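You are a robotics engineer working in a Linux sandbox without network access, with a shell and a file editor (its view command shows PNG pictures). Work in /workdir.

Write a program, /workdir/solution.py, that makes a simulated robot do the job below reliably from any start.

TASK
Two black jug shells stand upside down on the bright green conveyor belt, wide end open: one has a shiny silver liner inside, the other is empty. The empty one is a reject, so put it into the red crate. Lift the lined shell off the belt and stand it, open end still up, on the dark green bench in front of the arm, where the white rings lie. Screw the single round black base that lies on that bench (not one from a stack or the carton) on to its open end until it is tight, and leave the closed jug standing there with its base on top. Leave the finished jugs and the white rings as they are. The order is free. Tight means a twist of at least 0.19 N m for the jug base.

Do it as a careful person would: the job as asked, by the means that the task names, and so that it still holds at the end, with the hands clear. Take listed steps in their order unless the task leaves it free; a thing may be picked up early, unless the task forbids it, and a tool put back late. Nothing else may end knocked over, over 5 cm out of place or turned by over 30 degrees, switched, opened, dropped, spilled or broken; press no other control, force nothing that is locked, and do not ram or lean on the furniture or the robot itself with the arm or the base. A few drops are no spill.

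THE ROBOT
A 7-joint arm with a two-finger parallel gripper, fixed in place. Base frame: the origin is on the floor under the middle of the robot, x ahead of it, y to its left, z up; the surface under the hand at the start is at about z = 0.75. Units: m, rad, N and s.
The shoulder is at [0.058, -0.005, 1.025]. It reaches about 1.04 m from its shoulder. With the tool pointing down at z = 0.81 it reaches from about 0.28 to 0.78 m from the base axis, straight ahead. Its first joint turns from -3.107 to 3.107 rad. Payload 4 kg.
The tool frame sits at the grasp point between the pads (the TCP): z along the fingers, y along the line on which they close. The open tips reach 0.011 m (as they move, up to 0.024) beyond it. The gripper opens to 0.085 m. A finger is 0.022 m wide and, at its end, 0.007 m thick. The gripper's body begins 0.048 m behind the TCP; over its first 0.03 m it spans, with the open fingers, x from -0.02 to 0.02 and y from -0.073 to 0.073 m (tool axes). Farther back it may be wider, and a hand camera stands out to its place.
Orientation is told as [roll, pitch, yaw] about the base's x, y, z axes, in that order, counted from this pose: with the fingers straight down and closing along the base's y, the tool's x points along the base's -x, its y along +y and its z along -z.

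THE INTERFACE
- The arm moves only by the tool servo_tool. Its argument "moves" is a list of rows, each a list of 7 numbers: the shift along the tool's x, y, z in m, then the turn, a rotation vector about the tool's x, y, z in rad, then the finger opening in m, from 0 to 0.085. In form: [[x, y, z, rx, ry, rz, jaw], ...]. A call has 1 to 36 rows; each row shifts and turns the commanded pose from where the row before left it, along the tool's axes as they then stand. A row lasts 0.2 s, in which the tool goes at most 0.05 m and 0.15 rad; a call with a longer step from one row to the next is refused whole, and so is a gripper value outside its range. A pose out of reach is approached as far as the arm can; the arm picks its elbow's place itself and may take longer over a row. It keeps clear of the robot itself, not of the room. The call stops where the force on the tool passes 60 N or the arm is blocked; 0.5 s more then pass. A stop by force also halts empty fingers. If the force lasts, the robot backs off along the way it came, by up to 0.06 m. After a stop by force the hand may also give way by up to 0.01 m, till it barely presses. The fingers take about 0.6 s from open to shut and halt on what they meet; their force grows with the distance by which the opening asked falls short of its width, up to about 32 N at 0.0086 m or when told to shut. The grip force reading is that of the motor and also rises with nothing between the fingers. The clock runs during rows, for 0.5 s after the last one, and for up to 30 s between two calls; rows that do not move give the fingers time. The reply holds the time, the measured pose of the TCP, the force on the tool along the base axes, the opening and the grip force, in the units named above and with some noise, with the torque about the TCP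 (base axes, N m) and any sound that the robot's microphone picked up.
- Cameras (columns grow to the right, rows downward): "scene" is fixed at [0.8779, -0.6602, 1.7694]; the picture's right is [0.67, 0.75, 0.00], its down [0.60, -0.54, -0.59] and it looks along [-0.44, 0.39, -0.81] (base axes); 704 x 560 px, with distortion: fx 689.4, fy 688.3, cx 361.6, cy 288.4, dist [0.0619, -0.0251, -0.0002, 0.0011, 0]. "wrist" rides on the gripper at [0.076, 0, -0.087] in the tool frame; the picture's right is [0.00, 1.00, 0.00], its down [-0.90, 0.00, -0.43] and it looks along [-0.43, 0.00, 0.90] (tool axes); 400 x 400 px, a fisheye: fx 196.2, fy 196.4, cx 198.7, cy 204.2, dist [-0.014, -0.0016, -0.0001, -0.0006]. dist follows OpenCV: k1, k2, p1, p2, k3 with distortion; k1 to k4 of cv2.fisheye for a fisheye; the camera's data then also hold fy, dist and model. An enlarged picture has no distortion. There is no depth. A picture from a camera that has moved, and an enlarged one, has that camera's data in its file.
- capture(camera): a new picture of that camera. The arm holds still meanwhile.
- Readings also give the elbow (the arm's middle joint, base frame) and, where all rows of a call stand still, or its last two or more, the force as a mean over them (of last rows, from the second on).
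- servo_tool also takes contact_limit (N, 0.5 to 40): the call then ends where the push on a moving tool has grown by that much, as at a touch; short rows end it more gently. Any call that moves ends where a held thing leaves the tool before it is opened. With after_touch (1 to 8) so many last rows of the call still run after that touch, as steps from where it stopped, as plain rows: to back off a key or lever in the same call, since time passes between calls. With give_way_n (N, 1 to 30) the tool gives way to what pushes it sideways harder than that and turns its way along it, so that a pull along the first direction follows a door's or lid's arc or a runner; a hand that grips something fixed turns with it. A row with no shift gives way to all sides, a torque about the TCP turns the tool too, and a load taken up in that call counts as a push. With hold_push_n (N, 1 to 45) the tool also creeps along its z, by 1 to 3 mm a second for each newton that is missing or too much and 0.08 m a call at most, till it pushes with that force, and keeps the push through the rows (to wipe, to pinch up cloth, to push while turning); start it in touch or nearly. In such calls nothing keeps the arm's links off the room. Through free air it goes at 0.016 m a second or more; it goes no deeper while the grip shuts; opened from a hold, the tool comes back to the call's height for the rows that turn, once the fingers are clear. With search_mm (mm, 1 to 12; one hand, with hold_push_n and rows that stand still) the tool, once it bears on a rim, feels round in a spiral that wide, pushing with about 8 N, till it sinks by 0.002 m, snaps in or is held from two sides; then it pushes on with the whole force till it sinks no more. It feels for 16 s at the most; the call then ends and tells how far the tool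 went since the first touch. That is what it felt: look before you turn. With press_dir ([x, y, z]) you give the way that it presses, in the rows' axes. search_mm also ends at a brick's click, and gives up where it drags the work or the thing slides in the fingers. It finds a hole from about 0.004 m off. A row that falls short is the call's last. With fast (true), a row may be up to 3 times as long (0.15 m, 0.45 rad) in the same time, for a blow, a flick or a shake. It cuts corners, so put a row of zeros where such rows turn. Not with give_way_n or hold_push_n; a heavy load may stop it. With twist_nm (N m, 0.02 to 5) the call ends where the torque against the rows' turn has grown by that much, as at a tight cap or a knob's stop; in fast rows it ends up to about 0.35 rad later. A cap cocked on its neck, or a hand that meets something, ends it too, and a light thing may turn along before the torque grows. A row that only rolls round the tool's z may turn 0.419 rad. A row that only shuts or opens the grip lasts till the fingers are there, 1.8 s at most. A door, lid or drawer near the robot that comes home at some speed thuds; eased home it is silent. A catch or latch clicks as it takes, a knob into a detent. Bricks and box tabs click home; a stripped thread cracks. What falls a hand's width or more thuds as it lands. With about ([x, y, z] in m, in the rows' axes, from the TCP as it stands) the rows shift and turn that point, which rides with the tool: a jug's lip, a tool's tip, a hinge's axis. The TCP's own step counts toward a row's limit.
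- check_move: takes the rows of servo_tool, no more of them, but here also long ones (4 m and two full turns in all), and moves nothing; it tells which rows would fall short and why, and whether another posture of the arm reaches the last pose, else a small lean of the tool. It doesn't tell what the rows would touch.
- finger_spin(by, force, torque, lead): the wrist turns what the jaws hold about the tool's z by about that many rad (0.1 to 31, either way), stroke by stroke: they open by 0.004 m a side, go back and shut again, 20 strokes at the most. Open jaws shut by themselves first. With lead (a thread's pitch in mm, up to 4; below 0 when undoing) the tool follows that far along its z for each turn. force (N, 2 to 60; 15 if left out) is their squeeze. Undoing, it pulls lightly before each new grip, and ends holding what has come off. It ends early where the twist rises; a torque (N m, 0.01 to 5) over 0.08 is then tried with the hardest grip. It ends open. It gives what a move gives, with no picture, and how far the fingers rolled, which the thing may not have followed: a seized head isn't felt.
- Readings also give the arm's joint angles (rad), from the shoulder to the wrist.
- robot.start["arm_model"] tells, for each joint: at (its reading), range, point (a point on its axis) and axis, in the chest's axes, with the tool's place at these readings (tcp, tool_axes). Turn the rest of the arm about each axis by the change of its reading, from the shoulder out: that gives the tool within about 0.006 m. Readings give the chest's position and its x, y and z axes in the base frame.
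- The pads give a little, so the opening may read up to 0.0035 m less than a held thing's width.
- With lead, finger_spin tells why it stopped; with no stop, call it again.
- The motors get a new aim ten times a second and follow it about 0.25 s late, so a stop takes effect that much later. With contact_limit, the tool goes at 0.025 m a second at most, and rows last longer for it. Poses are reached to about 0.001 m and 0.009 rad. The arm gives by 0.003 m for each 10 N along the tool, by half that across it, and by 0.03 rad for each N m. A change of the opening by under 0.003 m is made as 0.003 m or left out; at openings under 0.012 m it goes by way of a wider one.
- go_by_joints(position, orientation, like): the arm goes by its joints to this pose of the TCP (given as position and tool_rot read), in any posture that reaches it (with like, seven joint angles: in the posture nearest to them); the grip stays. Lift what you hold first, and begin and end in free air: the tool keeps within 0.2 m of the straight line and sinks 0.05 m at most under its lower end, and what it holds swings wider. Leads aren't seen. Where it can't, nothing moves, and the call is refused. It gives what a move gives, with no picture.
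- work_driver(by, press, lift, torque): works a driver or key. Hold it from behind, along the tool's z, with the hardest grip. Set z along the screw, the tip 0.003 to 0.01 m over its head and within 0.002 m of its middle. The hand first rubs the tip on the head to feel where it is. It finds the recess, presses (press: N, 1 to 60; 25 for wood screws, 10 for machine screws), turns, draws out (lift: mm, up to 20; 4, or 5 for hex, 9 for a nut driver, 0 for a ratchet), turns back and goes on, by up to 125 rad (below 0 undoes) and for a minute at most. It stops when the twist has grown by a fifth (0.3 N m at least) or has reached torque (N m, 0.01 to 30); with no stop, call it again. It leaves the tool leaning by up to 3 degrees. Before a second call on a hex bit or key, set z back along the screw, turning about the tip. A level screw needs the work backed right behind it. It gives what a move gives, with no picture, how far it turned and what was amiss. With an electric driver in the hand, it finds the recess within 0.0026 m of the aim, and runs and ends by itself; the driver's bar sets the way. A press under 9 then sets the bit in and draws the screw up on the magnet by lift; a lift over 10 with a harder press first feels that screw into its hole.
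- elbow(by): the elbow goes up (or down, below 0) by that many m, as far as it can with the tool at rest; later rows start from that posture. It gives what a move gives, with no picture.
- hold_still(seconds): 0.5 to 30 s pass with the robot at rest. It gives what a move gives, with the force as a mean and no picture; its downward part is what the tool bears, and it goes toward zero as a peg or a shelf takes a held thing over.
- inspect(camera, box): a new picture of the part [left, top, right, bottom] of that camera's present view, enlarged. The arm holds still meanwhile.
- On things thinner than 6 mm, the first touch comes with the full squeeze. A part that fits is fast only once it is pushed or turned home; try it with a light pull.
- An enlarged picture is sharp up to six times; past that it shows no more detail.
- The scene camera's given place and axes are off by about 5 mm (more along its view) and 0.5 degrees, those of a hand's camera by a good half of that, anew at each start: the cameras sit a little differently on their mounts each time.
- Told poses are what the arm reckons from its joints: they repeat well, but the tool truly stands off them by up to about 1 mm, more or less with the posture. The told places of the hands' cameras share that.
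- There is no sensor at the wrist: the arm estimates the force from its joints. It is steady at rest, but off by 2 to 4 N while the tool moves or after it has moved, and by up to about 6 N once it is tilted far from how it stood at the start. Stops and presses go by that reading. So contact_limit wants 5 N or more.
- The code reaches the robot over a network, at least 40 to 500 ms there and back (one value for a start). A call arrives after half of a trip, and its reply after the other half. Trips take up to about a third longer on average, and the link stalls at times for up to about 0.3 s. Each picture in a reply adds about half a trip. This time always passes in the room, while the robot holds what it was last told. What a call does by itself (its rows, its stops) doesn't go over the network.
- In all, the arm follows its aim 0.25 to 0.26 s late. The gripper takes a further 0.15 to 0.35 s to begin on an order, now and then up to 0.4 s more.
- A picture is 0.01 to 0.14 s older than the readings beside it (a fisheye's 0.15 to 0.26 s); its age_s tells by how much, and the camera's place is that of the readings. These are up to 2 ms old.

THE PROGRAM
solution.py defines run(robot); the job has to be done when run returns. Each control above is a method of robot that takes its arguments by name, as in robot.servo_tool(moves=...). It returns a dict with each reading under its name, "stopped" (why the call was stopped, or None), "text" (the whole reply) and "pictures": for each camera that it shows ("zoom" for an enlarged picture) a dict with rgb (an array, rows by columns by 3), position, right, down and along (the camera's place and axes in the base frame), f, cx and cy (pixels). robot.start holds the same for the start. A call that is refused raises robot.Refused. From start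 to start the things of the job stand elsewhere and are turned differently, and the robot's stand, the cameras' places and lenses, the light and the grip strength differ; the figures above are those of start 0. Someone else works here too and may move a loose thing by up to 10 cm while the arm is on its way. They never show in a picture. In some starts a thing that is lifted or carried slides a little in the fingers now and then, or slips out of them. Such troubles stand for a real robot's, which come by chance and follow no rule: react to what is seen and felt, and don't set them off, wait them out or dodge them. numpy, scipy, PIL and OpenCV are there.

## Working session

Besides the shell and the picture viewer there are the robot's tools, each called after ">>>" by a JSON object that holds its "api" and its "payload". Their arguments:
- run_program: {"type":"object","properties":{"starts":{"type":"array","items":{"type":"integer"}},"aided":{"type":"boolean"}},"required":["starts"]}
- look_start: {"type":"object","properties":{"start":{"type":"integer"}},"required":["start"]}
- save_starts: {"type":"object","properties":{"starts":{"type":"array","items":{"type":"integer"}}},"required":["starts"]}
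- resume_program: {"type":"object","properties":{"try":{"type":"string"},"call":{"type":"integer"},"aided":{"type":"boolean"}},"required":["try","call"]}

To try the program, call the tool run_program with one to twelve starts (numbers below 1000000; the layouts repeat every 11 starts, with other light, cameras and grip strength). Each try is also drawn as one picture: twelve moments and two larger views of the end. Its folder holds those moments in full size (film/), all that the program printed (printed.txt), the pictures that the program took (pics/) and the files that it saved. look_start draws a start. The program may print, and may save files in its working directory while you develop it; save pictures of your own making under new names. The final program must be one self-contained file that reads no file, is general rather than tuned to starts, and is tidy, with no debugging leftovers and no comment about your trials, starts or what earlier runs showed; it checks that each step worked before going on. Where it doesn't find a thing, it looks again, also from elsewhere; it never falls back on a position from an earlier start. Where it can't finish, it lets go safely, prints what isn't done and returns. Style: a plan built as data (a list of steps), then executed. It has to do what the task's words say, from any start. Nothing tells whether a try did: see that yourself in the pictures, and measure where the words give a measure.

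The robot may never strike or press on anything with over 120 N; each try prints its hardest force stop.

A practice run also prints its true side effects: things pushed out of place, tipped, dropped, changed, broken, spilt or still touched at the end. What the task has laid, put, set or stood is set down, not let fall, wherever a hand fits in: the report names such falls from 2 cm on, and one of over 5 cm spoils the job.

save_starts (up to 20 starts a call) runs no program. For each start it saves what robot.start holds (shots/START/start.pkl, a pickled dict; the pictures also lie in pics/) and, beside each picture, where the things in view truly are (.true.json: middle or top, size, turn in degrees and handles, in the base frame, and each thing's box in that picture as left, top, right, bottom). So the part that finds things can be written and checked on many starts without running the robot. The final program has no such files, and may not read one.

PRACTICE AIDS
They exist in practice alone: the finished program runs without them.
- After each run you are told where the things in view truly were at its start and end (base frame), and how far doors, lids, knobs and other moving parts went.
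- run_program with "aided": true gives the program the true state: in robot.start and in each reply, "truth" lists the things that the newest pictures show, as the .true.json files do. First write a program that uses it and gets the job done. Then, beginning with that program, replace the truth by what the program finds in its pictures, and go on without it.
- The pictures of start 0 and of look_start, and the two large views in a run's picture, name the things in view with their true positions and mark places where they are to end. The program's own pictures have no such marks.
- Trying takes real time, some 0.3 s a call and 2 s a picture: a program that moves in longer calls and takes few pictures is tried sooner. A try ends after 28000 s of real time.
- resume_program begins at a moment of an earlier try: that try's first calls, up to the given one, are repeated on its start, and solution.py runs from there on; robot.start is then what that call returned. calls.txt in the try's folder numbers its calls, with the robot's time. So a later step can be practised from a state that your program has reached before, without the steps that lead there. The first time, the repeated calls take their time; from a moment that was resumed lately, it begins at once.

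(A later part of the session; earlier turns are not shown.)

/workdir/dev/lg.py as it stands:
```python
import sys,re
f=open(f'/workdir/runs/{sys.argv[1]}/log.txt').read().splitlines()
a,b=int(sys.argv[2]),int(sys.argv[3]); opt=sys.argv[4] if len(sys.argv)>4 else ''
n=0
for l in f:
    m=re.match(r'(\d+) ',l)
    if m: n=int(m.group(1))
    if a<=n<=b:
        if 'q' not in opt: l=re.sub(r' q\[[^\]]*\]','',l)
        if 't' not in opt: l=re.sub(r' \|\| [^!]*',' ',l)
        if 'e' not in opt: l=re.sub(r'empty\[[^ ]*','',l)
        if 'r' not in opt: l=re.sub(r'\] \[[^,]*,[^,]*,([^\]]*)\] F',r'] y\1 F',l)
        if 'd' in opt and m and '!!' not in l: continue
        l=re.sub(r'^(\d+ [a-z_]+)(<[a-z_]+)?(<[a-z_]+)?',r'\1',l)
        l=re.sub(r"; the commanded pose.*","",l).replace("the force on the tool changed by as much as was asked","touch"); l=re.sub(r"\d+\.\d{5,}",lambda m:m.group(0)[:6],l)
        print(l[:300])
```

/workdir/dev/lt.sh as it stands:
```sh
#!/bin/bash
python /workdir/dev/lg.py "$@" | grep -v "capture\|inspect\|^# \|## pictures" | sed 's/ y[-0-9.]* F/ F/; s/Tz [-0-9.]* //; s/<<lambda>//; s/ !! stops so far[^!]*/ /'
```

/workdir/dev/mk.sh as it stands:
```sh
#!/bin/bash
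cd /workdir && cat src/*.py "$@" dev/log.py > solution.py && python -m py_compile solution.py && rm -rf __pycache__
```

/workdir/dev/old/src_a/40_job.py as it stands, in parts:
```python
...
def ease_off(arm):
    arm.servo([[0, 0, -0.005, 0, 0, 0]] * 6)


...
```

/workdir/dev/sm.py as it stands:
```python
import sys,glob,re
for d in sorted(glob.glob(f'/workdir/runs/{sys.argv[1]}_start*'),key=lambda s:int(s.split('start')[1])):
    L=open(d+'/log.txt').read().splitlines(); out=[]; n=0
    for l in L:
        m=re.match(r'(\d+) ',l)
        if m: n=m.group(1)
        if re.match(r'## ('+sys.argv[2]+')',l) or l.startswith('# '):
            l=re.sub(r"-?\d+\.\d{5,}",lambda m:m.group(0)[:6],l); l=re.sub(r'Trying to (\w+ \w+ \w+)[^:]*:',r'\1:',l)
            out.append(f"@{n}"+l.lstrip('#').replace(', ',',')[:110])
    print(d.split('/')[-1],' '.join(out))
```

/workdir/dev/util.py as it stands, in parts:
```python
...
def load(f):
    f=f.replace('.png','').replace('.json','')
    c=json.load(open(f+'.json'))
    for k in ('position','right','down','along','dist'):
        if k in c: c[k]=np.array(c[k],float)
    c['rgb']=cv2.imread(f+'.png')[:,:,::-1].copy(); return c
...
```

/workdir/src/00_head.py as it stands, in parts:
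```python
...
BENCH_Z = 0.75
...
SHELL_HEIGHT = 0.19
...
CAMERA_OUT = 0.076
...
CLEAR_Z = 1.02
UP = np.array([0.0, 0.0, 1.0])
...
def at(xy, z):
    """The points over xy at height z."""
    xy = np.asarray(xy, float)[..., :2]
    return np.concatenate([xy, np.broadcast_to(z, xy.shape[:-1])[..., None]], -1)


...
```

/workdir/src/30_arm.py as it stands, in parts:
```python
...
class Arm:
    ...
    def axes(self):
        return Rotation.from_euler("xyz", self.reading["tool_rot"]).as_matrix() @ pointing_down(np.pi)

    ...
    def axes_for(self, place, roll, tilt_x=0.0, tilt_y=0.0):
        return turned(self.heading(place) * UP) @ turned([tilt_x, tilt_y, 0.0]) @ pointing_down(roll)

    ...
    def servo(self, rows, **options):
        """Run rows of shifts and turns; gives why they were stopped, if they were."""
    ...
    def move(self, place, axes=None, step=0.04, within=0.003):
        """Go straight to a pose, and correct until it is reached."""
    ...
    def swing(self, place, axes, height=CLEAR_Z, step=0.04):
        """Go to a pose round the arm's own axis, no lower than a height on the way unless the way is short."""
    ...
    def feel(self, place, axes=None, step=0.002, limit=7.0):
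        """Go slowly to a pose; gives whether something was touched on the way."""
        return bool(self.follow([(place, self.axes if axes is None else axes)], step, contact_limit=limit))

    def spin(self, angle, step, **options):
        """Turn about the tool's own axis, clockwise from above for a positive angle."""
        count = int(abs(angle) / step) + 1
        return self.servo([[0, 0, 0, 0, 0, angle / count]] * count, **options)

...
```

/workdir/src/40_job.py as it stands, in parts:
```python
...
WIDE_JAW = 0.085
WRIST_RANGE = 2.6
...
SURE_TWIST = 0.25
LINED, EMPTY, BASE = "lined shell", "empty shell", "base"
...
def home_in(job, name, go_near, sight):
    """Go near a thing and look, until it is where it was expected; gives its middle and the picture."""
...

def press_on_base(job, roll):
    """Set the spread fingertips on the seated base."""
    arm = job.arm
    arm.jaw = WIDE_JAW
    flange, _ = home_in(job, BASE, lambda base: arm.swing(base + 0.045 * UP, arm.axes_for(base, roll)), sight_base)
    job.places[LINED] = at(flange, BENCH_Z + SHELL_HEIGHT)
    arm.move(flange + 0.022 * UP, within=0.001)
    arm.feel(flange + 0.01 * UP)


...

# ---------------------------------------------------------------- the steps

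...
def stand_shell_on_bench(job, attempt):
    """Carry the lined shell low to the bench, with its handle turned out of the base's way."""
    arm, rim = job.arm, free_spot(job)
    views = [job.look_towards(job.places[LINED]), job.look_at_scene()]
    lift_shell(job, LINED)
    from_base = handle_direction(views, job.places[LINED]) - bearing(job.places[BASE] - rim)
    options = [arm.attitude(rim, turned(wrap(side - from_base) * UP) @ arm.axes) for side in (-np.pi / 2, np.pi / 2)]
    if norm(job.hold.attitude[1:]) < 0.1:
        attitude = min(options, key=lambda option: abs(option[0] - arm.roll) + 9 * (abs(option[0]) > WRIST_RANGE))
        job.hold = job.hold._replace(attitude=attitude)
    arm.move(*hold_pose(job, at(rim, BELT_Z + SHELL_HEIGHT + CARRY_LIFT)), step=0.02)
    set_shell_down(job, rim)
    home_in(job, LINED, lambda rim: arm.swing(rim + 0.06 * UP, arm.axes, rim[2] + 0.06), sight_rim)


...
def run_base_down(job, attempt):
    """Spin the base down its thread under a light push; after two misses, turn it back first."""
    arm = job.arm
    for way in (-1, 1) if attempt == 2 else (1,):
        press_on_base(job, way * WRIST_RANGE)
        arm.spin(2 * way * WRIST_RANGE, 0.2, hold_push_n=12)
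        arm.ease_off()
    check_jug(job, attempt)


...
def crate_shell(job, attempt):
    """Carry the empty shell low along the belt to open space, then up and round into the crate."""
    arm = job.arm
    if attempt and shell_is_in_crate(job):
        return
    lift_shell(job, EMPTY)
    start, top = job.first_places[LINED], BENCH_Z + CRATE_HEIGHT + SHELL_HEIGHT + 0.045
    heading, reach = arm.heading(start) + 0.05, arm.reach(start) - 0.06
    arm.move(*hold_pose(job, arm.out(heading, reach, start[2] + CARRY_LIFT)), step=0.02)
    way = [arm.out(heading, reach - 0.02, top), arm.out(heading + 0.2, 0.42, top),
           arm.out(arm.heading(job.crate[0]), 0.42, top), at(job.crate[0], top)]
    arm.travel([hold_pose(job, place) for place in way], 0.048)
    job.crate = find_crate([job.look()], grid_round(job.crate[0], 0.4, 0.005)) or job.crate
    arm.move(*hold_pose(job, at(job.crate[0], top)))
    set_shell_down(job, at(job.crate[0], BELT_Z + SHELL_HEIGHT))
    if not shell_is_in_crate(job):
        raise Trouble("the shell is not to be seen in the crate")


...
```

```bash
cd /workdir && for s in 6 8 9 100; do echo $s; grep "twist_base\|<tighten\|press_on_base" runs/020_start$s/log.txt | grep -v capture | tail -19 | head -7 | sed 's/^\([0-9]* [a-z_]*\).* F\(\[[^]]*\]\) Tz \([-0-9.]*\).*/\1 \2 \3/' | tr '\n' ';'; grep "ease_off<twist" runs/020_start$s/log.txt | sed 's/^\([0-9]* [a-z_]*\).* F\(\[[^]]*\]\) Tz \([-0-9.]*\).*/\1 \2 \3/'; done; dev/lt.sh 020_start100 102 110 te | sed 's/jug [sb]\[[^ ]*//g' | cut -c1-170;  dev/lt.sh 020_start8 171 178 te | sed 's/jug [sb]\[[^ ]*//g'| cut -c1-170; dev/lt.sh 020_start6 29 45 t | cut -c1-170;  dev/lt.sh 020_start100 31 42 t | cut -c1-150
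```

```text
6
72 move [0.4,-1.2,0.0] -0.1;73 feel [-0.3,0.0,1.6] -0.01;74 twist_base [-4.7,6.9,34.2] -0.01;75 spin [-4.2,7.5,31.0] 0.07;76 spin [-4.7,7.6,30.6] 0.07;77 spin [-6.3,5.5,34.1] 0.08;78 spin [-1.9,5.3,31.3] 0.33;89 ease_off [-0.5,-1.2,0.0] -0.03
90 ease_off [1.0,-0.7,0.0] -0.05
8
143 move [0.4,1.2,1.8] 0.43;144 feel [0.5,2.4,3.0] 0.21;145 twist_base [-2.7,4.5,33.1] 0.21;146 spin [-1.5,2.8,33.3] 0.25;147 spin [-2.9,5.0,33.5] 0.26;148 spin [-1.5,4.6,32.1] 0.37;149 spin [-1.8,4.8,34.5] 0.42;160 ease_off [1.6,0.5,0.9] 0.3
161 ease_off [-0.2,0.9,2.9] 0.33
9
73 twist_base [-8.5,2.7,33.3] -0.05;74 spin [-7.9,3.2,32.4] -0.11;75 spin [-6.8,3.7,30.2] -0.13;76 spin [-5.6,5.0,31.1] 0.0;77 spin [-5.4,3.0,31.7] 0.12;78 spin [-0.2,1.9,29.5] 0.11;79 spin [-1.8,2.9,32.6] 0.21;90 ease_off [0.1,1.9,-1.6] -0.22
91 ease_off [-2.2,2.8,-2.1] -0.22
100
74 move [0.9,-1.2,0.2] 0.09;75 feel [0.8,0.5,2.6] 0.21;76 twist_base [-6.6,1.8,34.4] 0.15;77 spin [-7.4,1.9,33.7] 0.03;78 spin [-7.1,1.9,30.7] -0.02;79 spin [-5.7,3.1,30.5] 0.46;80 spin [-5.5,1.5,34.9] 0.4;91 ease_off [0.4,0.8,0.2] 0.14
92 ease_off [-0.2,0.5,0.2] 0.06
102 move [6] t171.6 [0.6323,0.175,0.9383] F[-1.0,-0.2,-0.7] o 0.0051 38.0 || empty[0.677,0.235,0.875]-92/1  
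## in hand [-0.0011, -0.0014, -0.0014] 0.3 0.0051
104 move [8] t174.0 [0.5565,0.0358,0.9364] F[0.1,1.0,-0.2] o 0.0029 35.6 || empty[0.61,0.086,0.849]-92/1  
105 crate_shell [14] t177.4 [0.3192,0.3347,1.093] F[0.2,0.2,-0.6] o 0.0029 34.9 || empty[0.317,0.407,0.989]-44/1 
## crate (np.float32(0.4370), (array([0.33, 0.41]), np.float64(1.1519)))
107 move [1] t178.6 [0.3209,0.3492,1.093] F[-1.0,-0.1,-0.6] o 0.0029 35.3 || empty[0.318,0.421,0.988]-42/1 
108 feel [33,7.0] t185.4 [0.3207,0.3495,0.9536] F[0.3,-0.6,1.7] o 0.0029 35.5 || empty[0.318,0.422,0.85]-42/1  !! stopped in row 31: touch
## set down [0.0005, 0.0003, 0.0424]
109 set_jaw [2] t186.8 [0.3208,0.3495,0.9537] F[0.0,0.1,1.1] o 0.024 0.0 || empty[0.318,0.424,0.849]-42/0 
110 move [4] t188.2 [0.3207,0.3493,1.0204] F[0.4,0.4,-0.5] o 0.024 0.1 || empty[0.318,0.424,0.849]-42/0 
171 move [6] t371.5 [0.5708,-0.3824,0.9358] F[1.0,1.8,-0.5] o 0.0032 31.8 || empty[0.644,-0.379,0.874]-134/1  
## in hand [-0.0038, 0.0017, 0.0011] 0.2056 0.0032
173 move [7] t374.9 [0.4427,-0.4291,0.9356] F[1.9,1.5,2.2] o 0.0029 31.0 || empty[0.515,-0.441,0.849]-144/1  
174 crate_shell [16] t379.1 [0.4775,-0.0357,1.0941] F[0.7,1.2,0.2] o 0.0029 30.7 || empty[0.537,0.007,1.003]-100/1 
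## crate (np.float32(0.4070), (array([ 0.54 , -0.015]), np.float64(0.7853)))
176 move [1] t381.0 [0.483,-0.0397,1.0935] F[1.2,1.5,0.4] o 0.0029 31.1 || empty[0.543,0.0,0.999]-101/1 
177 feel [33,7.0] t388.6 [0.4831,-0.0395,0.944] F[2.1,2.3,2.7] o 0.0029 31.1 || empty[0.543,0.002,0.85]-100/1  !! stopped in row 33: touch
## set down [0.0001, 0.0003, 0.0329]
178 set_jaw [2] t390.4 [0.4831,-0.0395,0.9441] F[2.5,2.5,2.4] o 0.024 0.1 || empty[0.544,0.002,0.849]-100/0 
29 move [6] t67.0 [0.4899,-0.4614,0.9664] F[-0.7,0.8,-5.4] o 0.0027 38.8 ||  jug s[0.532,-0.485,0.873]14/0
## in hand [-0.0029, 0.0002, 0.0007] 0.4111 0.0027
31 move [13] t71.1 [0.2736,-0.3376,0.9672] F[0.8,-0.8,-3.5] o 0.0027 39.3 ||  jug s[0.25,-0.379,0.867]-75/0 jug b[0.034,-0.458,0.758]-135/0
32 feel [16,7.0] t74.8 [0.273,-0.3386,0.9451] F[0.2,-1.6,-2.1] o 0.0027 39.1 ||  jug s[0.249,-0.38,0.845]-76/0 jug b[0.034,-0.458,0.758]-135/0 !! stopped in row 14: touch
## set down [-0.0001, 0.0001, 0.0066]
33 set_jaw [2] t76.5 [0.2733,-0.3389,0.9452] F[0.2,-0.1,0.2] o 0.0239 0.2 ||  jug s[0.249,-0.381,0.845]-76/0 jug b[0.034,-0.458,0.758]-135/0
34 move [4] t78.3 [0.2731,-0.3393,1.0198] F[0.3,-0.8,-0.6] o 0.0239 0.2 ||  jug s[0.249,-0.381,0.845]-76/0 jug b[0.034,-0.458,0.758]-135/0
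35 swing<home_in [4] t79.9 [0.2524,-0.3975,0.9992] F[1.5,-2.1,1.5] o 0.0239 0.1 ||  jug s[0.249,-0.381,0.845]-76/0 jug b[0.034,-0.458,0.758]-135/0
## rim [0.2508, -0.397] 0.3265 [0.2534, -0.3978, 0.9391] 0.5222
37 swing [30] t87.6 [0.0348,-0.4593,0.8266] F[0.6,-0.9,0.7] o 0.0853 0.0 ||  jug s[0.249,-0.381,0.845]-76/0 jug b[0.034,-0.458,0.758]-135/0
39 swing [11] t91.3 [0.0331,-0.4597,0.8257] F[-0.7,-0.7,-0.2] o 0.0853 0.0 ||  jug s[0.249,-0.381,0.845]-76/0 jug b[0.034,-0.458,0.758]-135/0
## measured [0.034, -0.4597, 0.7614] 0.6066 0.8192
41 move [1] t94.4 [0.0344,-0.4597,0.7931] F[0.2,-2.2,1.4] o 0.0304 0.0 ||  jug s[0.249,-0.381,0.845]-76/0 jug b[0.034,-0.458,0.758]-135/0
42 feel [10,7.0] t97.6 [0.0344,-0.4603,0.7875] F[0.4,-2.2,0.6] o 0.0304 0.0 ||  jug s[0.249,-0.381,0.845]-76/0 jug b[0.034,-0.459,0.758]-135/0 !! stopped in row 10: touch
## recess 0.0 [0.0004, -0.0006, 0.0031]
43 move [1] t98.7 [0.034,-0.4597,0.7937] F[1.2,-1.4,-0.5] o 0.0304 0.0 ||  jug s[0.249,-0.381,0.845]-76/0 jug b[0.034,-0.459,0.758]-135/0
44 move [1] t99.7 [0.0345,-0.4599,0.7932] F[1.0,-2.1,-0.9] o 0.0304 0.0 ||  jug s[0.249,-0.381,0.845]-76/0 jug b[0.034,-0.459,0.758]-135/0
45 feel [10,7.0] t102.6 [0.0359,-0.4611,0.7839] F[0.9,-0.1,1.7] o 0.0304 0.0 ||  jug s[0.249,-0.381,0.845]-76/0 jug b[0.035,-0.459,0.758]-135/0
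## recess 0.0012 [0.0011, -0.0005, -0.0005]
31 feel [16,7.0] t56.7 [0.3791,-0.0481,0.9359] F[-0.9,0.5,1.5] o 0.0032 35.8 ||  jug s[0.397,-0.093,0.845]-27/0 jug b[0.298,-0.3,0.758]-90/0
## set down [0.0011, -0.0004, -0.0018]
32 set_jaw [2] t58.1 [0.3784,-0.0479,0.9347] F[-0.8,-0.1,1.2] o 0.024 0.1 ||  jug s[0.397,-0.093,0.845]-27/0 jug b[0.298,-0.3,0.758]-90/0
33 move [5] t59.7 [0.3785,-0.0479,1.0201] F[-0.3,0.8,0.5] o 0.024 0.0 ||  jug s[0.397,-0.093,0.845]-27/0 jug b[0.298,-0.3,0.758]-90/0
34 swing<home_in [4] t61.1 [0.409,-0.1018,0.9996] F[-0.6,0.5,2.0] o 0.024 0.0 ||  jug s[0.397,-0.093,0.845]-27/0 jug b[0.298,-0.3,0.758]-90/0
36 swing [10] t63.9 [0.4193,-0.0113,1.19] F[0.3,-0.7,2.0] o 0.024 0.1 ||  jug s[0.397,-0.093,0.845]-27/0
## shine [0.412, -0.1012, 0.94] None
## search lined shell []
38 swing [6] t65.8 [0.3959,0.1297,1.1896] F[-0.6,0.3,1.1] o 0.024 0.0 ||  jug s[0.397,-0.093,0.845]-27/0
## shine [0.412, -0.1012, 0.94] 0.9031
## shine [0.673, 0.2078, 0.94] 0.0
## search lined shell [array([ 0.4119, -0.1011])]
40 swing<home_in [10] t68.7 [0.4125,-0.1014,1.0] F[0.4,0.4,1.3] o 0.024 0.2 ||  jug s[0.397,-0.093,0.845]-27/0 jug b[0.298,-0.3,0.758]-90/0
## rim [0.414, -0.1052] 0.4372 [0.4112, -0.1004, 0.9401] 0.5611
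42 swing [19] t73.2 [0.2974,-0.2989,0.8263] F[0.4,0.2,-0.1] o 0.0851 0.0 ||  jug s[0.397,-0.093,0.845]-27/0 jug b[0.298,-0.3,0.758]-90/0
```

```bash
cd /workdir && for s in 6 8 9 100; do ls -l --time-style=+%T runs/020_start$s/pics/000_scene.png runs/020_start$s/log.txt runs/020_start$s/film.png $(ls runs/020_start$s/pics/*.png | tail -1) | awk '{printf "%s %s  ", $6, $7}' | sed 's/runs.020_//g'; echo; done; python - <<'EOF'
import json
for t in json.load(open('/workdir/shots/0/pics/000_scene.true.json'))['things']:
    if 'shell' in t['name']: print(t)
EOF
python - <<'EOF'
p='/workdir/src/40_job.py'; s=open(p).read()
a=s.index('def press_on_base'); b=s.index('# ---------------------------------------------------------------- the steps')
s=s[:a]+'''def hover_over_base(job, roll):
    """Bring the spread fingertips just over the seated base."""
    arm = job.arm
    arm.jaw = WIDE_JAW
    flange, _ = home_in(job, BASE, lambda base: arm.swing(base + 0.045 * UP, arm.axes_for(base, roll)), sight_base)
    job.places[LINED] = at(flange, BENCH_Z + SHELL_HEIGHT)
    arm.move(flange + 0.024 * UP, within=0.001)
    return flange


def twist_after(arm, angle, **options):
    arm.spin(angle, 0.1, **options)
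    return arm.reading["wrist_torque"][2]


def twist_base(job, push):
    """Turn the base on under a push until the whole jug turns along; gives the twist that it then bears."""
    arm, twists = job.arm, []
    flange = hover_over_base(job, WRIST_RANGE)
    idle = np.mean([twist_after(arm, 0.05) for _ in range(8)])
    arm.feel(flange + 0.01 * UP)
    arm.servo([np.zeros(6)] * 5, hold_push_n=push)
    for _ in range(30):
        twists.append(twist_after(arm, 0.1 if sum(twists[-2:]) > 0.3 else 0.29, hold_push_n=push, twist_nm=0.7) - idle)
        if arm.roll < -WRIST_RANGE or len(twists) >= 13 and np.mean(twists[-10:]) > SURE_TWIST:
            break
    arm.ease_off()
    DBG("twists", push, idle, np.round(twists, 2), np.mean(twists[-10:]))
    return np.mean(twists[-10:])


'''+s[b:]
s=s.replace('''        press_on_base(job, way * WRIST_RANGE)
''','''        arm.feel(hover_over_base(job, way * WRIST_RANGE) + 0.01 * UP)
''').replace('SHELL_HEIGHT + 0.045','SHELL_HEIGHT + 0.06').replace('arm.swing(rim + 0.06 * UP, arm.axes, rim[2] + 0.06), sight_rim)','arm.move(at(rim - CAMERA_OUT * arm.axes[:, 0], CLEAR_Z)), sight_rim)')
open(p,'w').write(s)
EOF
dev/mk.sh
```

```text
00:00:00 start6/film.png  13:01:08 start6/log.txt  00:00:00 start6/pics/000_scene.png  00:00:00 start6/pics/148_wrist.png  
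00:00:00 start8/film.png  13:05:44 start8/log.txt  00:00:00 start8/pics/000_scene.png  00:00:00 start8/pics/222_wrist.png  
00:00:00 start9/film.png  13:00:35 start9/log.txt  00:00:00 start9/pics/000_scene.png  00:00:00 start9/pics/143_wrist.png  
00:00:00 start100/film.png  12:59:45 start100/log.txt  00:00:00 start100/pics/000_scene.png  00:00:00 start100/pics/144_wrist.png  
{'name': 'empty jug shell', 'centre': [0.68, -0.346, 0.848], 'size': [0.161, 0.129, 0.19], 'yaw': -135.0, 'tilt': 0, 'foot_top_z': [0.753, 0.943], 'handles': [[0.733, -0.292, 0.815]], 'box': [380, 400, 495, 524]}
{'name': 'jug shell', 'centre': [0.534, -0.484, 0.848], 'size': [0.161, 0.129, 0.19], 'yaw': 15.0, 'tilt': 0, 'foot_top_z': [0.753, 0.943], 'handles': [[0.461, -0.504, 0.815]], 'box': [246, 395, 348, 519]}
```

>>> {"api": "run_program", "payload": {"starts": [101,102,103,104,105,106,107,108,109,110,111,112]}}

```text
start 101: the program ran to its end; ended at 278 s after 167 calls; force stops 2, the hardest at 63 N; side effects: empty shell was dragged, not carried; picture: runs/021_start101/film.png
truly, at the start (base frame, m): empty jug shell middle [0.725, 0.136, 0.848], turned -90.0 degrees; reject crate middle [0.346, 0.302, 0.82], turned 89.0 degrees; jug shell middle [0.72, -0.065, 0.848], turned 60.0 degrees; near bench top [0.408, -0.2, 0.75], turned -90.0 degrees; silicone seal ring middle [0.31, 0.031, 0.752], turned -70.0 degrees; silicone seal ring middle [0.503, -0.018, 0.752], turned -50.0 degrees
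truly, at the end (base frame, m): empty jug shell middle [0.725, 0.056, 0.848], turned -90.0 degrees; reject crate middle [0.346, 0.302, 0.82], turned 89.0 degrees; jug shell middle [0.456, -0.189, 0.845], turned -72.0 degrees; jug base middle [0.461, -0.205, 0.938], turned -161.0 degrees; pressure screw middle [0.461, -0.205, 0.938], turned to 1.0 degrees (shut 0.0, open 900.0); silicone seal ring middle [0.503, -0.018, 0.752], turned -50.0 degrees
truly, parts that move: pressure screw turns from 0 (shut) to 900 (open) degrees: 0 at the start, 0 to 1.1 on the way, 1 at the end
Trying to set the base on the lined shell: the fingers do not get into the base's recess
Trying to put the empty shell into the crate: the fingers met the shell's rim
Trying to put the empty shell into the crate: stopped in row 14: the force on the tool passed its limit at 62 
Trying to put the empty shell into the crate: stopped in row 13: the force on the tool passed its limit at 63 
Not done: put the empty shell into the crate
Trying to see that the closed jug still stands: stopped in row 6: the arm was blocked (hand on something outsi

start 102: the program ran to its end; ended at 256 s after 128 calls; force stops 0; side effects: none; picture: runs/021_start102/film.png
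truly, at the start (base frame, m): empty jug shell middle [0.675, 0.236, 0.848], turned -90.0 degrees; reject crate middle [0.305, 0.45, 0.82], turned 90.0 degrees; jug shell middle [0.67, 0.035, 0.848], turned 60.0 degrees; near bench top [0.358, -0.1, 0.75], turned -90.0 degrees; silicone seal ring middle [0.453, 0.082, 0.752], turned -50.0 degrees; jug shell's liner middle [0.678, 0.048, 0.855], turned -100.0 degrees; silicone seal ring middle [0.26, 0.131, 0.752], turned -70.0 degrees; silicone seal ring middle [0.29, -0.015, 0.752], turned -90.0 degrees
truly, at the end (base frame, m): empty jug shell middle [0.295, 0.465, 0.849], turned -51.0 degrees; reject crate middle [0.305, 0.45, 0.82], turned 90.0 degrees; jug shell middle [0.421, -0.092, 0.845], turned -86.0 degrees; jug base middle [0.422, -0.108, 0.938], turned -116.0 degrees; pressure screw middle [0.422, -0.108, 0.938], turned to 0.0 degrees (shut 0.0, open 900.0); silicone seal ring middle [0.453, 0.082, 0.752], turned -50.0 degrees
truly, parts that move: pressure screw turns from 0 (shut) to 900 (open) degrees: 0 at the start, 0 to 0 on the way, 0 at the end

start 103: the program ran to its end; ended at 303 s after 164 calls; force stops 0; side effects: none; picture: runs/021_start103/film.png
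truly, at the start (base frame, m): empty jug shell middle [0.725, 0.136, 0.848], turned -90.0 degrees; reject crate middle [0.392, 0.277, 0.82], turned 83.0 degrees; jug shell middle [0.72, -0.065, 0.848], turned 60.0 degrees; near bench top [0.408, -0.2, 0.75], turned -90.0 degrees
truly, at the end (base frame, m): empty jug shell middle [0.385, 0.295, 0.849], turned -57.0 degrees; reject crate middle [0.392, 0.277, 0.82], turned 83.0 degrees; jug shell middle [0.449, -0.216, 0.845], turned 34.0 degrees; near bench top [0.408, -0.2, 0.75], turned -90.0 degrees; jug base middle [0.462, -0.207, 0.938], turned 6.0 degrees; pressure screw middle [0.462, -0.207, 0.938], turned to 0.1 degrees (shut 0.0, open 900.0); silicone seal ring middle [0.503, -0.018, 0.752], turned -50.0 degrees
truly, parts that move: pressure screw turns from 0 (shut) to 900 (open) degrees: 0 at the start, 0 to 0.1 on the way, 0.1 at the end
Trying to set the base on the lined shell: stopped in row 6: the held thing left the tool
Trying to run the base down its thread: the base is not seen drawn down on the standing shell

start 104: the program ran to its end; ended at 257 s after 143 calls; force stops 0; side effects: none; picture: runs/021_start104/film.png
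truly, at the start (base frame, m): empty jug shell middle [0.678, -0.335, 0.848], turned -39.0 degrees; reject crate middle [0.586, 0.031, 0.82], turned 47.0 degrees; jug shell middle [0.534, -0.484, 0.848], turned 15.0 degrees; near bench top [0.218, -0.359, 0.75], turned -135.0 degrees; silicone seal ring middle [0.313, -0.126, 0.752], turned -115.0 degrees
truly, at the end (base frame, m): empty jug shell middle [0.572, 0.035, 0.849], turned -6.0 degrees; reject crate middle [0.586, 0.031, 0.82], turned 47.0 degrees; jug shell middle [0.239, -0.412, 0.845], turned -21.0 degrees; near bench top [0.218, -0.359, 0.75], turned -135.0 degrees; jug base middle [0.254, -0.417, 0.938], turned -48.0 degrees; pressure screw middle [0.254, -0.417, 0.938], turned to 0.0 degrees (shut 0.0, open 900.0); silicone seal ring middle [0.313, -0.126, 0.752], turned -115.0 degrees; silicone seal ring middle [0.414, -0.297, 0.752], turned -95.0 degrees
truly, parts that move: pressure screw turns from 0 (shut) to 900 (open) degrees: 0 at the start, 0 to 0.1 on the way, 0 at the end
Trying to run the base down its thread: the base is not seen drawn down on the standing shell

start 105: the program ran to its end; ended at 231 s after 126 calls; force stops 0; side effects: none; picture: runs/021_start105/film.png
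truly, at the start (base frame, m): empty jug shell middle [0.68, -0.346, 0.848], turned -135.0 degrees; reject crate middle [0.565, -0.008, 0.82], turned 60.0 degrees; jug shell middle [0.534, -0.484, 0.848], turned 15.0 degrees; near bench top [0.218, -0.359, 0.75], turned -135.0 degrees; silicone seal ring middle [0.23, -0.252, 0.752], turned -135.0 degrees; silicone seal ring middle [0.293, -0.672, 0.925], turned 23.0 degrees
truly, at the end (base frame, m): empty jug shell middle [0.571, 0.006, 0.849], turned -107.0 degrees; reject crate middle [0.565, -0.008, 0.82], turned 60.0 degrees; jug shell middle [0.256, -0.393, 0.845], turned -141.0 degrees; near bench top [0.218, -0.359, 0.75], turned -135.0 degrees; jug base middle [0.244, -0.403, 0.938], turned 133.0 degrees; pressure screw middle [0.244, -0.403, 0.938], turned to 0.7 degrees (shut 0.0, open 900.0); silicone seal ring middle [0.313, -0.126, 0.752], turned -115.0 degrees; silicone seal ring middle [0.414, -0.297, 0.752], turned -95.0 degrees
truly, parts that move: pressure screw turns from 0 (shut) to 900 (open) degrees: 0 at the start, 0 to 0.7 on the way, 0.7 at the end

start 106: the program ran to its end; ended at 234 s after 130 calls; force stops 0; side effects: none; picture: runs/021_start106/film.png
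truly, at the start (base frame, m): empty jug shell middle [0.689, -0.353, 0.848], turned 113.0 degrees; reject crate middle [0.523, 0.021, 0.82], turned 50.0 degrees; jug shell middle [0.534, -0.484, 0.848], turned 15.0 degrees; near bench top [0.218, -0.359, 0.75], turned -135.0 degrees; silicone seal ring middle [0.313, -0.126, 0.752], turned -115.0 degrees; silicone seal ring middle [0.414, -0.297, 0.752], turned -95.0 degrees
truly, at the end (base frame, m): empty jug shell middle [0.538, 0.018, 0.849], turned 145.0 degrees; reject crate middle [0.523, 0.021, 0.82], turned 50.0 degrees; jug shell middle [0.257, -0.391, 0.845], turned -115.0 degrees; near bench top [0.218, -0.359, 0.75], turned -135.0 degrees; jug base middle [0.25, -0.405, 0.938], turned 154.0 degrees; pressure screw middle [0.25, -0.405, 0.938], turned to 0.6 degrees (shut 0.0, open 900.0); silicone seal ring middle [0.313, -0.126, 0.752], turned -115.0 degrees
truly, parts that move: pressure screw turns from 0 (shut) to 900 (open) degrees: 0 at the start, 0 to 0.7 on the way, 0.6 at the end
Trying to see that the closed jug still stands: the base is not seen drawn down on the standing shell

start 107: the program ran to its end; ended at 501 s after 268 calls; force stops 0; side effects: base tipped; picture: runs/021_start107/film.png
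truly, at the start (base frame, m): empty jug shell middle [0.644, -0.381, 0.848], turned -135.0 degrees; reject crate middle [0.536, -0.013, 0.82], turned -132.0 degrees; jug shell middle [0.498, -0.52, 0.848], turned 15.0 degrees; near bench top [0.182, -0.395, 0.75], turned -135.0 degrees; silicone seal ring middle [0.195, -0.287, 0.752], turned -135.0 degrees; silicone seal ring middle [0.277, -0.162, 0.752], turned -115.0 degrees; silicone seal ring middle [0.378, -0.333, 0.752], turned -95.0 degrees
truly, at the end (base frame, m): empty jug shell middle [0.538, 0.005, 0.849], turned -100.0 degrees; reject crate middle [0.536, -0.013, 0.82], turned -132.0 degrees; jug shell middle [0.215, -0.412, 0.845], turned -71.0 degrees; jug shell's liner middle [0.218, -0.428, 0.852], turned 127.0 degrees; silicone seal ring middle [0.277, -0.162, 0.752], turned -115.0 degrees
truly, parts that move: pressure screw turns from 0 (shut) to 900 (open) degrees: 0 at the start, 0 to 0 on the way, 0 at the end
Trying to stand the lined shell on the bench: the lined shell has slid down in the fingers
Trying to stand the lined shell on the bench: the lined shell has slid down in the fingers
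Trying to set the base on the lined shell: stopped in row 4: the held thing left the tool
Trying to set the base on the lined shell: the base is not where it was
Trying to set the base on the lined shell: the base is not where it was
Trying to set the base on the lined shell: the base is not where it was
Trying to set the base on the lined shell: the base is not where it was
Trying to set the base on the lined shell: the base is not where it was
Trying to set the base on the lined shell: the base is not where it was
Trying to set the base on the lined shell: the base is not where it was
Trying to set the base on the lined shell: the base is not where it was
Trying to set the base on the lined shell: the base is not where it was
Not done: set the base on the lined shell
Not done: run the base down its thread
Not done: screw the base tight
Not done: see that the closed jug still stands

start 108: the program ran to its end; ended at 264 s after 140 calls; force stops 0; side effects: none; picture: runs/021_start108/film.png
truly, at the start (base frame, m): empty jug shell middle [0.725, 0.136, 0.848], turned -90.0 degrees; reject crate middle [0.426, 0.304, 0.82], turned -86.0 degrees; jug shell middle [0.72, -0.065, 0.848], turned 60.0 degrees; near bench top [0.408, -0.2, 0.75], turned -90.0 degrees
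truly, at the end (base frame, m): empty jug shell middle [0.416, 0.318, 0.849], turned -57.0 degrees; reject crate middle [0.426, 0.304, 0.82], turned -86.0 degrees; jug shell middle [0.455, -0.192, 0.845], turned -84.0 degrees; jug base middle [0.456, -0.208, 0.938], turned 7.0 degrees; pressure screw middle [0.456, -0.208, 0.938], turned to 0.0 degrees (shut 0.0, open 900.0); silicone seal ring middle [0.503, -0.018, 0.752], turned -50.0 degrees
truly, parts that move: pressure screw turns from 0 (shut) to 900 (open) degrees: 0 at the start, 0 to 0.1 on the way, 0 at the end
Trying to set the base on the lined shell: stopped in row 4: the held thing left the tool

start 109: the program ran to its end; ended at 256 s after 139 calls; force stops 0; side effects: none; picture: runs/021_start109/film.png
truly, at the start (base frame, m): empty jug shell middle [0.698, 0.135, 0.848], turned 2.0 degrees; reject crate middle [0.41, 0.27, 0.82], turned -90.0 degrees; jug shell middle [0.72, -0.065, 0.848], turned 60.0 degrees; near bench top [0.408, -0.2, 0.75], turned -90.0 degrees; jug shell's liner middle [0.728, -0.052, 0.855], turned -100.0 degrees; silicone seal ring middle [0.503, -0.018, 0.752], turned -50.0 degrees; silicone seal ring middle [0.31, 0.031, 0.752], turned -70.0 degrees
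truly, at the end (base frame, m): empty jug shell middle [0.396, 0.268, 0.849], turned 29.0 degrees; reject crate middle [0.41, 0.27, 0.82], turned -90.0 degrees; jug shell middle [0.445, -0.221, 0.845], turned 36.0 degrees; jug base middle [0.458, -0.211, 0.938], turned 12.0 degrees; pressure screw middle [0.458, -0.211, 0.938], turned to 0.2 degrees (shut 0.0, open 900.0); silicone seal ring middle [0.503, -0.018, 0.752], turned -50.0 degrees
truly, parts that move: pressure screw turns from 0 (shut) to 900 (open) degrees: 0 at the start, 0 to 0.2 on the way, 0.2 at the end
Trying to set the base on the lined shell: the base has slipped out of the fingers
Trying to run the base down its thread: the base is not seen drawn down on the standing shell

start 110: the program ran to its end; ended at 235 s after 127 calls; force stops 0; side effects: none; picture: runs/021_start110/film.png
truly, at the start (base frame, m): empty jug shell middle [0.68, -0.346, 0.848], turned -135.0 degrees; reject crate middle [0.537, 0.018, 0.82], turned -142.0 degrees; jug shell middle [0.534, -0.484, 0.848], turned 15.0 degrees; near bench top [0.218, -0.359, 0.75], turned -135.0 degrees; silicone seal ring middle [0.414, -0.297, 0.752], turned -95.0 degrees; jug shell's liner middle [0.549, -0.48, 0.855], turned -145.0 degrees; silicone seal ring middle [0.313, -0.126, 0.752], turned -115.0 degrees; silicone seal ring middle [0.23, -0.252, 0.752], turned -135.0 degrees
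truly, at the end (base frame, m): empty jug shell middle [0.545, 0.035, 0.849], turned -97.0 degrees; reject crate middle [0.537, 0.018, 0.82], turned -142.0 degrees; jug shell middle [0.259, -0.389, 0.845], turned -134.0 degrees; jug base middle [0.248, -0.401, 0.938], turned 143.0 degrees; pressure screw middle [0.248, -0.401, 0.938], turned to 0.0 degrees (shut 0.0, open 900.0); silicone seal ring middle [0.313, -0.126, 0.752], turned -115.0 degrees; silicone seal ring middle [0.414, -0.297, 0.752], turned -95.0 degrees
truly, parts that move: pressure screw turns from 0 (shut) to 900 (open) degrees: 0 at the start, 0 to 0.1 on the way, 0 at the end

start 111: the program ran to its end; ended at 242 s after 128 calls; force stops 0; side effects: none; picture: runs/021_start111/film.png
truly, at the start (base frame, m): empty jug shell middle [0.675, 0.236, 0.848], turned -90.0 degrees; reject crate middle [0.332, 0.404, 0.82], turned 69.0 degrees; jug shell middle [0.67, 0.035, 0.848], turned 60.0 degrees; near bench top [0.358, -0.1, 0.75], turned -90.0 degrees; jug shell's liner middle [0.678, 0.048, 0.855], turned -100.0 degrees; silicone seal ring middle [0.453, 0.082, 0.752], turned -50.0 degrees; silicone seal ring middle [0.26, 0.131, 0.752], turned -70.0 degrees
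truly, at the end (base frame, m): empty jug shell middle [0.322, 0.426, 0.849], turned -54.0 degrees; reject crate middle [0.332, 0.404, 0.82], turned 69.0 degrees; jug shell middle [0.418, -0.089, 0.845], turned -81.0 degrees; jug base middle [0.42, -0.105, 0.938], turned -174.0 degrees; pressure screw middle [0.42, -0.105, 0.938], turned to 0.0 degrees (shut 0.0, open 900.0); silicone seal ring middle [0.453, 0.082, 0.752], turned -50.0 degrees
truly, parts that move: pressure screw turns from 0 (shut) to 900 (open) degrees: 0 at the start, 0 to 0 on the way, 0 at the end
Trying to set the base on the lined shell: the base does not sit level in the shell

start 112: the program ran to its end; ended at 237 s after 138 calls; force stops 0; side effects: none; picture: runs/021_start112/film.png
truly, at the start (base frame, m): empty jug shell middle [0.725, 0.136, 0.848], turned -90.0 degrees; reject crate middle [0.346, 0.302, 0.82], turned 89.0 degrees; jug shell middle [0.72, -0.065, 0.848], turned 60.0 degrees; near bench top [0.408, -0.2, 0.75], turned -90.0 degrees; silicone seal ring middle [0.31, 0.031, 0.752], turned -70.0 degrees
truly, at the end (base frame, m): empty jug shell middle [0.341, 0.32, 0.849], turned -55.0 degrees; reject crate middle [0.346, 0.302, 0.82], turned 89.0 degrees; jug shell middle [0.461, -0.192, 0.845], turned -87.0 degrees; near bench top [0.408, -0.2, 0.75], turned -90.0 degrees; jug base middle [0.462, -0.208, 0.938], turned -171.0 degrees; pressure screw middle [0.462, -0.208, 0.938], turned to 0.6 degrees (shut 0.0, open 900.0); silicone seal ring middle [0.503, -0.018, 0.752], turned -50.0 degrees
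truly, parts that move: pressure screw turns from 0 (shut) to 900 (open) degrees: 0 at the start, 0 to 0.6 on the way, 0.6 at the end
Trying to calibrate the wrist camera on the base: the looks at the base do not agree
```

```bash
cd /workdir; python dev/sm.py 021 'recess|seated|loose|sink' | sed 's/Trying to //g; s/\[[-0-9.]*,[-0-9.]*,\([-0-9.]*\)\]/\1/g; s/: [a-z][^@]*/ /g; s/0\.00/./g'; grep -h "## twists" runs/021_*/log.txt | sed 's/\[.*\]//' | tr '\n' ' '; dev/lt.sh 021_start101 140 170 qr| cut -c1-200
```

```text
021_start101 @43 recess 0.0 .2 @46 recess .12 .2 @49 recess -.12 .19 @52 recess .24 .77 @56 recess -.24 .68 @57 set the base @75 recess 0.0 .06 @83 seated .08 @89 loose .34 @99 sink .34 @130 sink .35 @134 put the empty @143 put the empty @151 put the empty @155 Not done @156 see that the @164 sink .3
021_start102 @41 recess 0.0 .31 @45 recess .12 .39 @48 recess -.12 -.07 @56 seated .03 @62 loose .39 @72 sink .22 @104 sink .32 @126 sink .25
021_start103 @44 recess 0.0 -.02 @48 set the base @66 recess 0.0 .01 @74 seated .07 @80 loose .41 @91 sink -inf @91 run the base @106 sink .34 @140 sink .3 @161 sink .38
021_start104 @42 recess 0.0 -0.0 @50 seated -.02 @56 loose .41 @66 sink -inf @66 run the base @81 sink .36 @113 sink .33 @140 sink .38
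021_start105 @43 recess 0.0 .05 @51 seated .03 @57 loose .42 @67 sink .28 @101 sink .38 @124 sink .43
021_start106 @42 recess 0.0 .04 @50 seated 0.0 @56 loose .37 @67 sink .25 @99 sink .28 @120 sink -inf @120 see that the @128 sink .31
021_start107 @31 stand the lined @49 stand the lined @81 recess 0.0 .28 @84 recess .12 -.03 @91 set the base @108 set the base @125 set the base @142 set the base @159 set the base @176 set the base @193 set the base @210 set the base @227 set the base @244 set the base @249 Not done @249 Not done @249 Not done @266 Not done 
021_start108 @42 recess 0.0 -.05 @49 set the base @64 recess 0.0 .13 @70 seated 0.0 @76 loose .47 @86 sink .31 @118 sink .4 @138 sink .37
021_start109 @43 recess 0.0 -.06 @51 seated .28 @51 set the base @60 loose .44 @70 sink -inf @70 run the base @85 sink .39 @116 sink .35 @137 sink .37
021_start110 @42 recess 0.0 -.07 @50 seated .29 @52 seated .37 @54 seated .1 @60 loose .44 @70 sink .22 @102 sink .34 @125 sink .33
021_start111 @41 recess 0.0 -.08 @49 seated .1 @55 loose inf @55 set the base @63 loose .45 @73 sink .32 @105 sink .31 @126 sink .37
021_start112 @17 calibrate the wrist @53 recess 0.0 -.01 @61 seated .6 @63 seated .62 @65 seated .07 @71 loose .38 @82 sink .33 @114 sink .38 @135 sink .35
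## twists 33 0.0213  0.3518 ## twists 33 0.1987  0.2992 ## twists 33 0.0238  0.3712 ## twists 33 0.2  0.269 ## twists 33 -0.07  0.338 ## twists 33 -0.0312  0.3602 ## twists 33 0.0062  0.3418 ## twists 33 0.0388  0.3372 ## twists 33 0.0938  0.3172 ## twists 33 -0.0875  0.3575 ## twists 33 -0.0612  0.3632 140 swing [9] t235.3 [0.4568,0.0466,1.1201] [-0.002,0.0,2.185] F[-1.1,-1.4,-1.4] o 0.0279 0.0 q[0.1,0.2,-0.0,1.4,0.0,1.5,-1.1]
141 swing [12] t238.3 [0.2548,0.304,1.1888] [0.002,0.004,2.573] F[-1.2,-1.2,-1.3] o 0.0279 0.1 q[0.7,0.1,-0.4,1.3,0.1,1.8,-1.6]
## crate floor 0.0 1.0
143 swing [18] t241.9 [0.5204,0.2374,1.0885] [-0.087,0.043,2.415] F[-4.3,-1.9,-0.5] o 0.0241 0.1 q[0.3,0.4,-0.2,1.2,0.1,1.4,-1.3] !! stopped in row 14: the force on the tool passed its limit at 62 N (
146 set_jaw [2] t244.0 [0.5182,0.239,1.089] [-0.077,0.024,2.403] F[-2.8,-1.8,0.1] o 0.0279 0.1 q[0.3,0.4,-0.2,1.2,0.1,1.5,-1.3] 
147 ease_off [6] t245.8 [0.518,0.2372,1.1172] [-0.061,0.014,2.394] F[-0.9,-1.2,-1.1] o 0.0279 0.0 q[0.4,0.5,-0.2,1.0,0.1,1.6,-1.3] 
148 swing [5] t247.6 [0.415,0.1833,1.1197] [-0.005,0.0,2.394] F[-0.4,-0.2,0.2] o 0.0279 0.1 q[0.3,0.2,-0.2,1.4,0.0,1.5,-1.3] 
149 swing [8] t249.8 [0.2534,0.3035,1.1903] [0.0,-0.002,2.574] F[-1.7,-0.7,-0.8] o 0.0279 0.0 q[0.7,0.1,-0.4,1.3,0.1,1.8,-1.6] 
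## crate floor 0.0 1.0
151 swing [18] t253.4 [0.5211,0.2377,1.0888] [-0.091,0.045,2.424] F[-4.9,0.5,-1.6] o 0.0244 1.0 q[0.3,0.4,-0.3,1.2,0.1,1.4,-1.3] !! stopped in row 13: the force on the tool passed its limit at 63 N (t
154 set_jaw [2] t255.5 [0.518,0.2383,1.089] [-0.077,0.018,2.41] F[-4.1,-0.3,-2.9] o 0.0276 0.0 q[0.3,0.5,-0.3,1.2,0.1,1.5,-1.3] 
155 ease_off [6] t257.3 [0.5182,0.2375,1.1186] [-0.063,0.009,2.398] F[-2.3,-0.4,-1.6] o 0.0279 0.0 q[0.3,0.5,-0.3,1.0,0.1,1.6,-1.3] 
156 swing [15] t263.8 [0.5024,0.2121,1.1076] [-0.141,-0.131,2.164] F[-2.3,-6.8,-0.5] o 0.0848 0.1 q[0.2,0.4,-0.2,1.3,-0.1,1.4,-1.4] !! stopped in row 6: the arm was blocked (hand on something outside)
159 set_jaw [2] t265.1 [0.5009,0.2144,1.109] [-0.141,-0.146,2.164] F[-4.5,-4.2,-0.9] o 0.0844 0.0 q[0.2,0.4,-0.2,1.2,-0.1,1.4,-1.4] 
160 ease_off [6] t266.9 [0.501,0.2088,1.1379] [-0.134,-0.147,2.164] F[-1.7,-1.5,-1.9] o 0.0852 0.0 q[0.2,0.4,-0.2,1.2,-0.1,1.5,-1.4] 
161 swing [14] t270.4 [0.4614,-0.2041,1.0141] [-0.005,0.003,0.64] F[-1.3,-0.8,-0.6] o 0.0852 0.0 q[-0.3,0.4,0.3,1.5,-0.1,1.3,-1.9] 
163 swing [11] t273.4 [0.462,-0.2048,1.0134] [0.005,-0.004,1.845] F[-1.6,-1.3,-1.9] o 0.0852 0.1 q[-0.4,0.4,0.1,1.5,-0.0,1.3,-0.8] 
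## measured [0.461, -0.2044, 0.9404] 1.4119 0.9043
## sink 0.003
165 swing [5] t275.9 [0.4155,-0.1805,1.1206] [-0.005,0.001,1.845] F[-2.0,-1.8,-1.9] o 0.0852 0.0 q[-0.4,0.2,0.1,1.4,-0.0,1.5,-0.8] 
166 swing [8] t278.1 [0.4206,0.0103,1.1894] [0.0,0.004,1.595] F[-2.1,-0.8,-1.9] o 0.0852 0.0 q[-0.0,0.1,-0.1,1.3,0.0,1.8,-1.6] 
```

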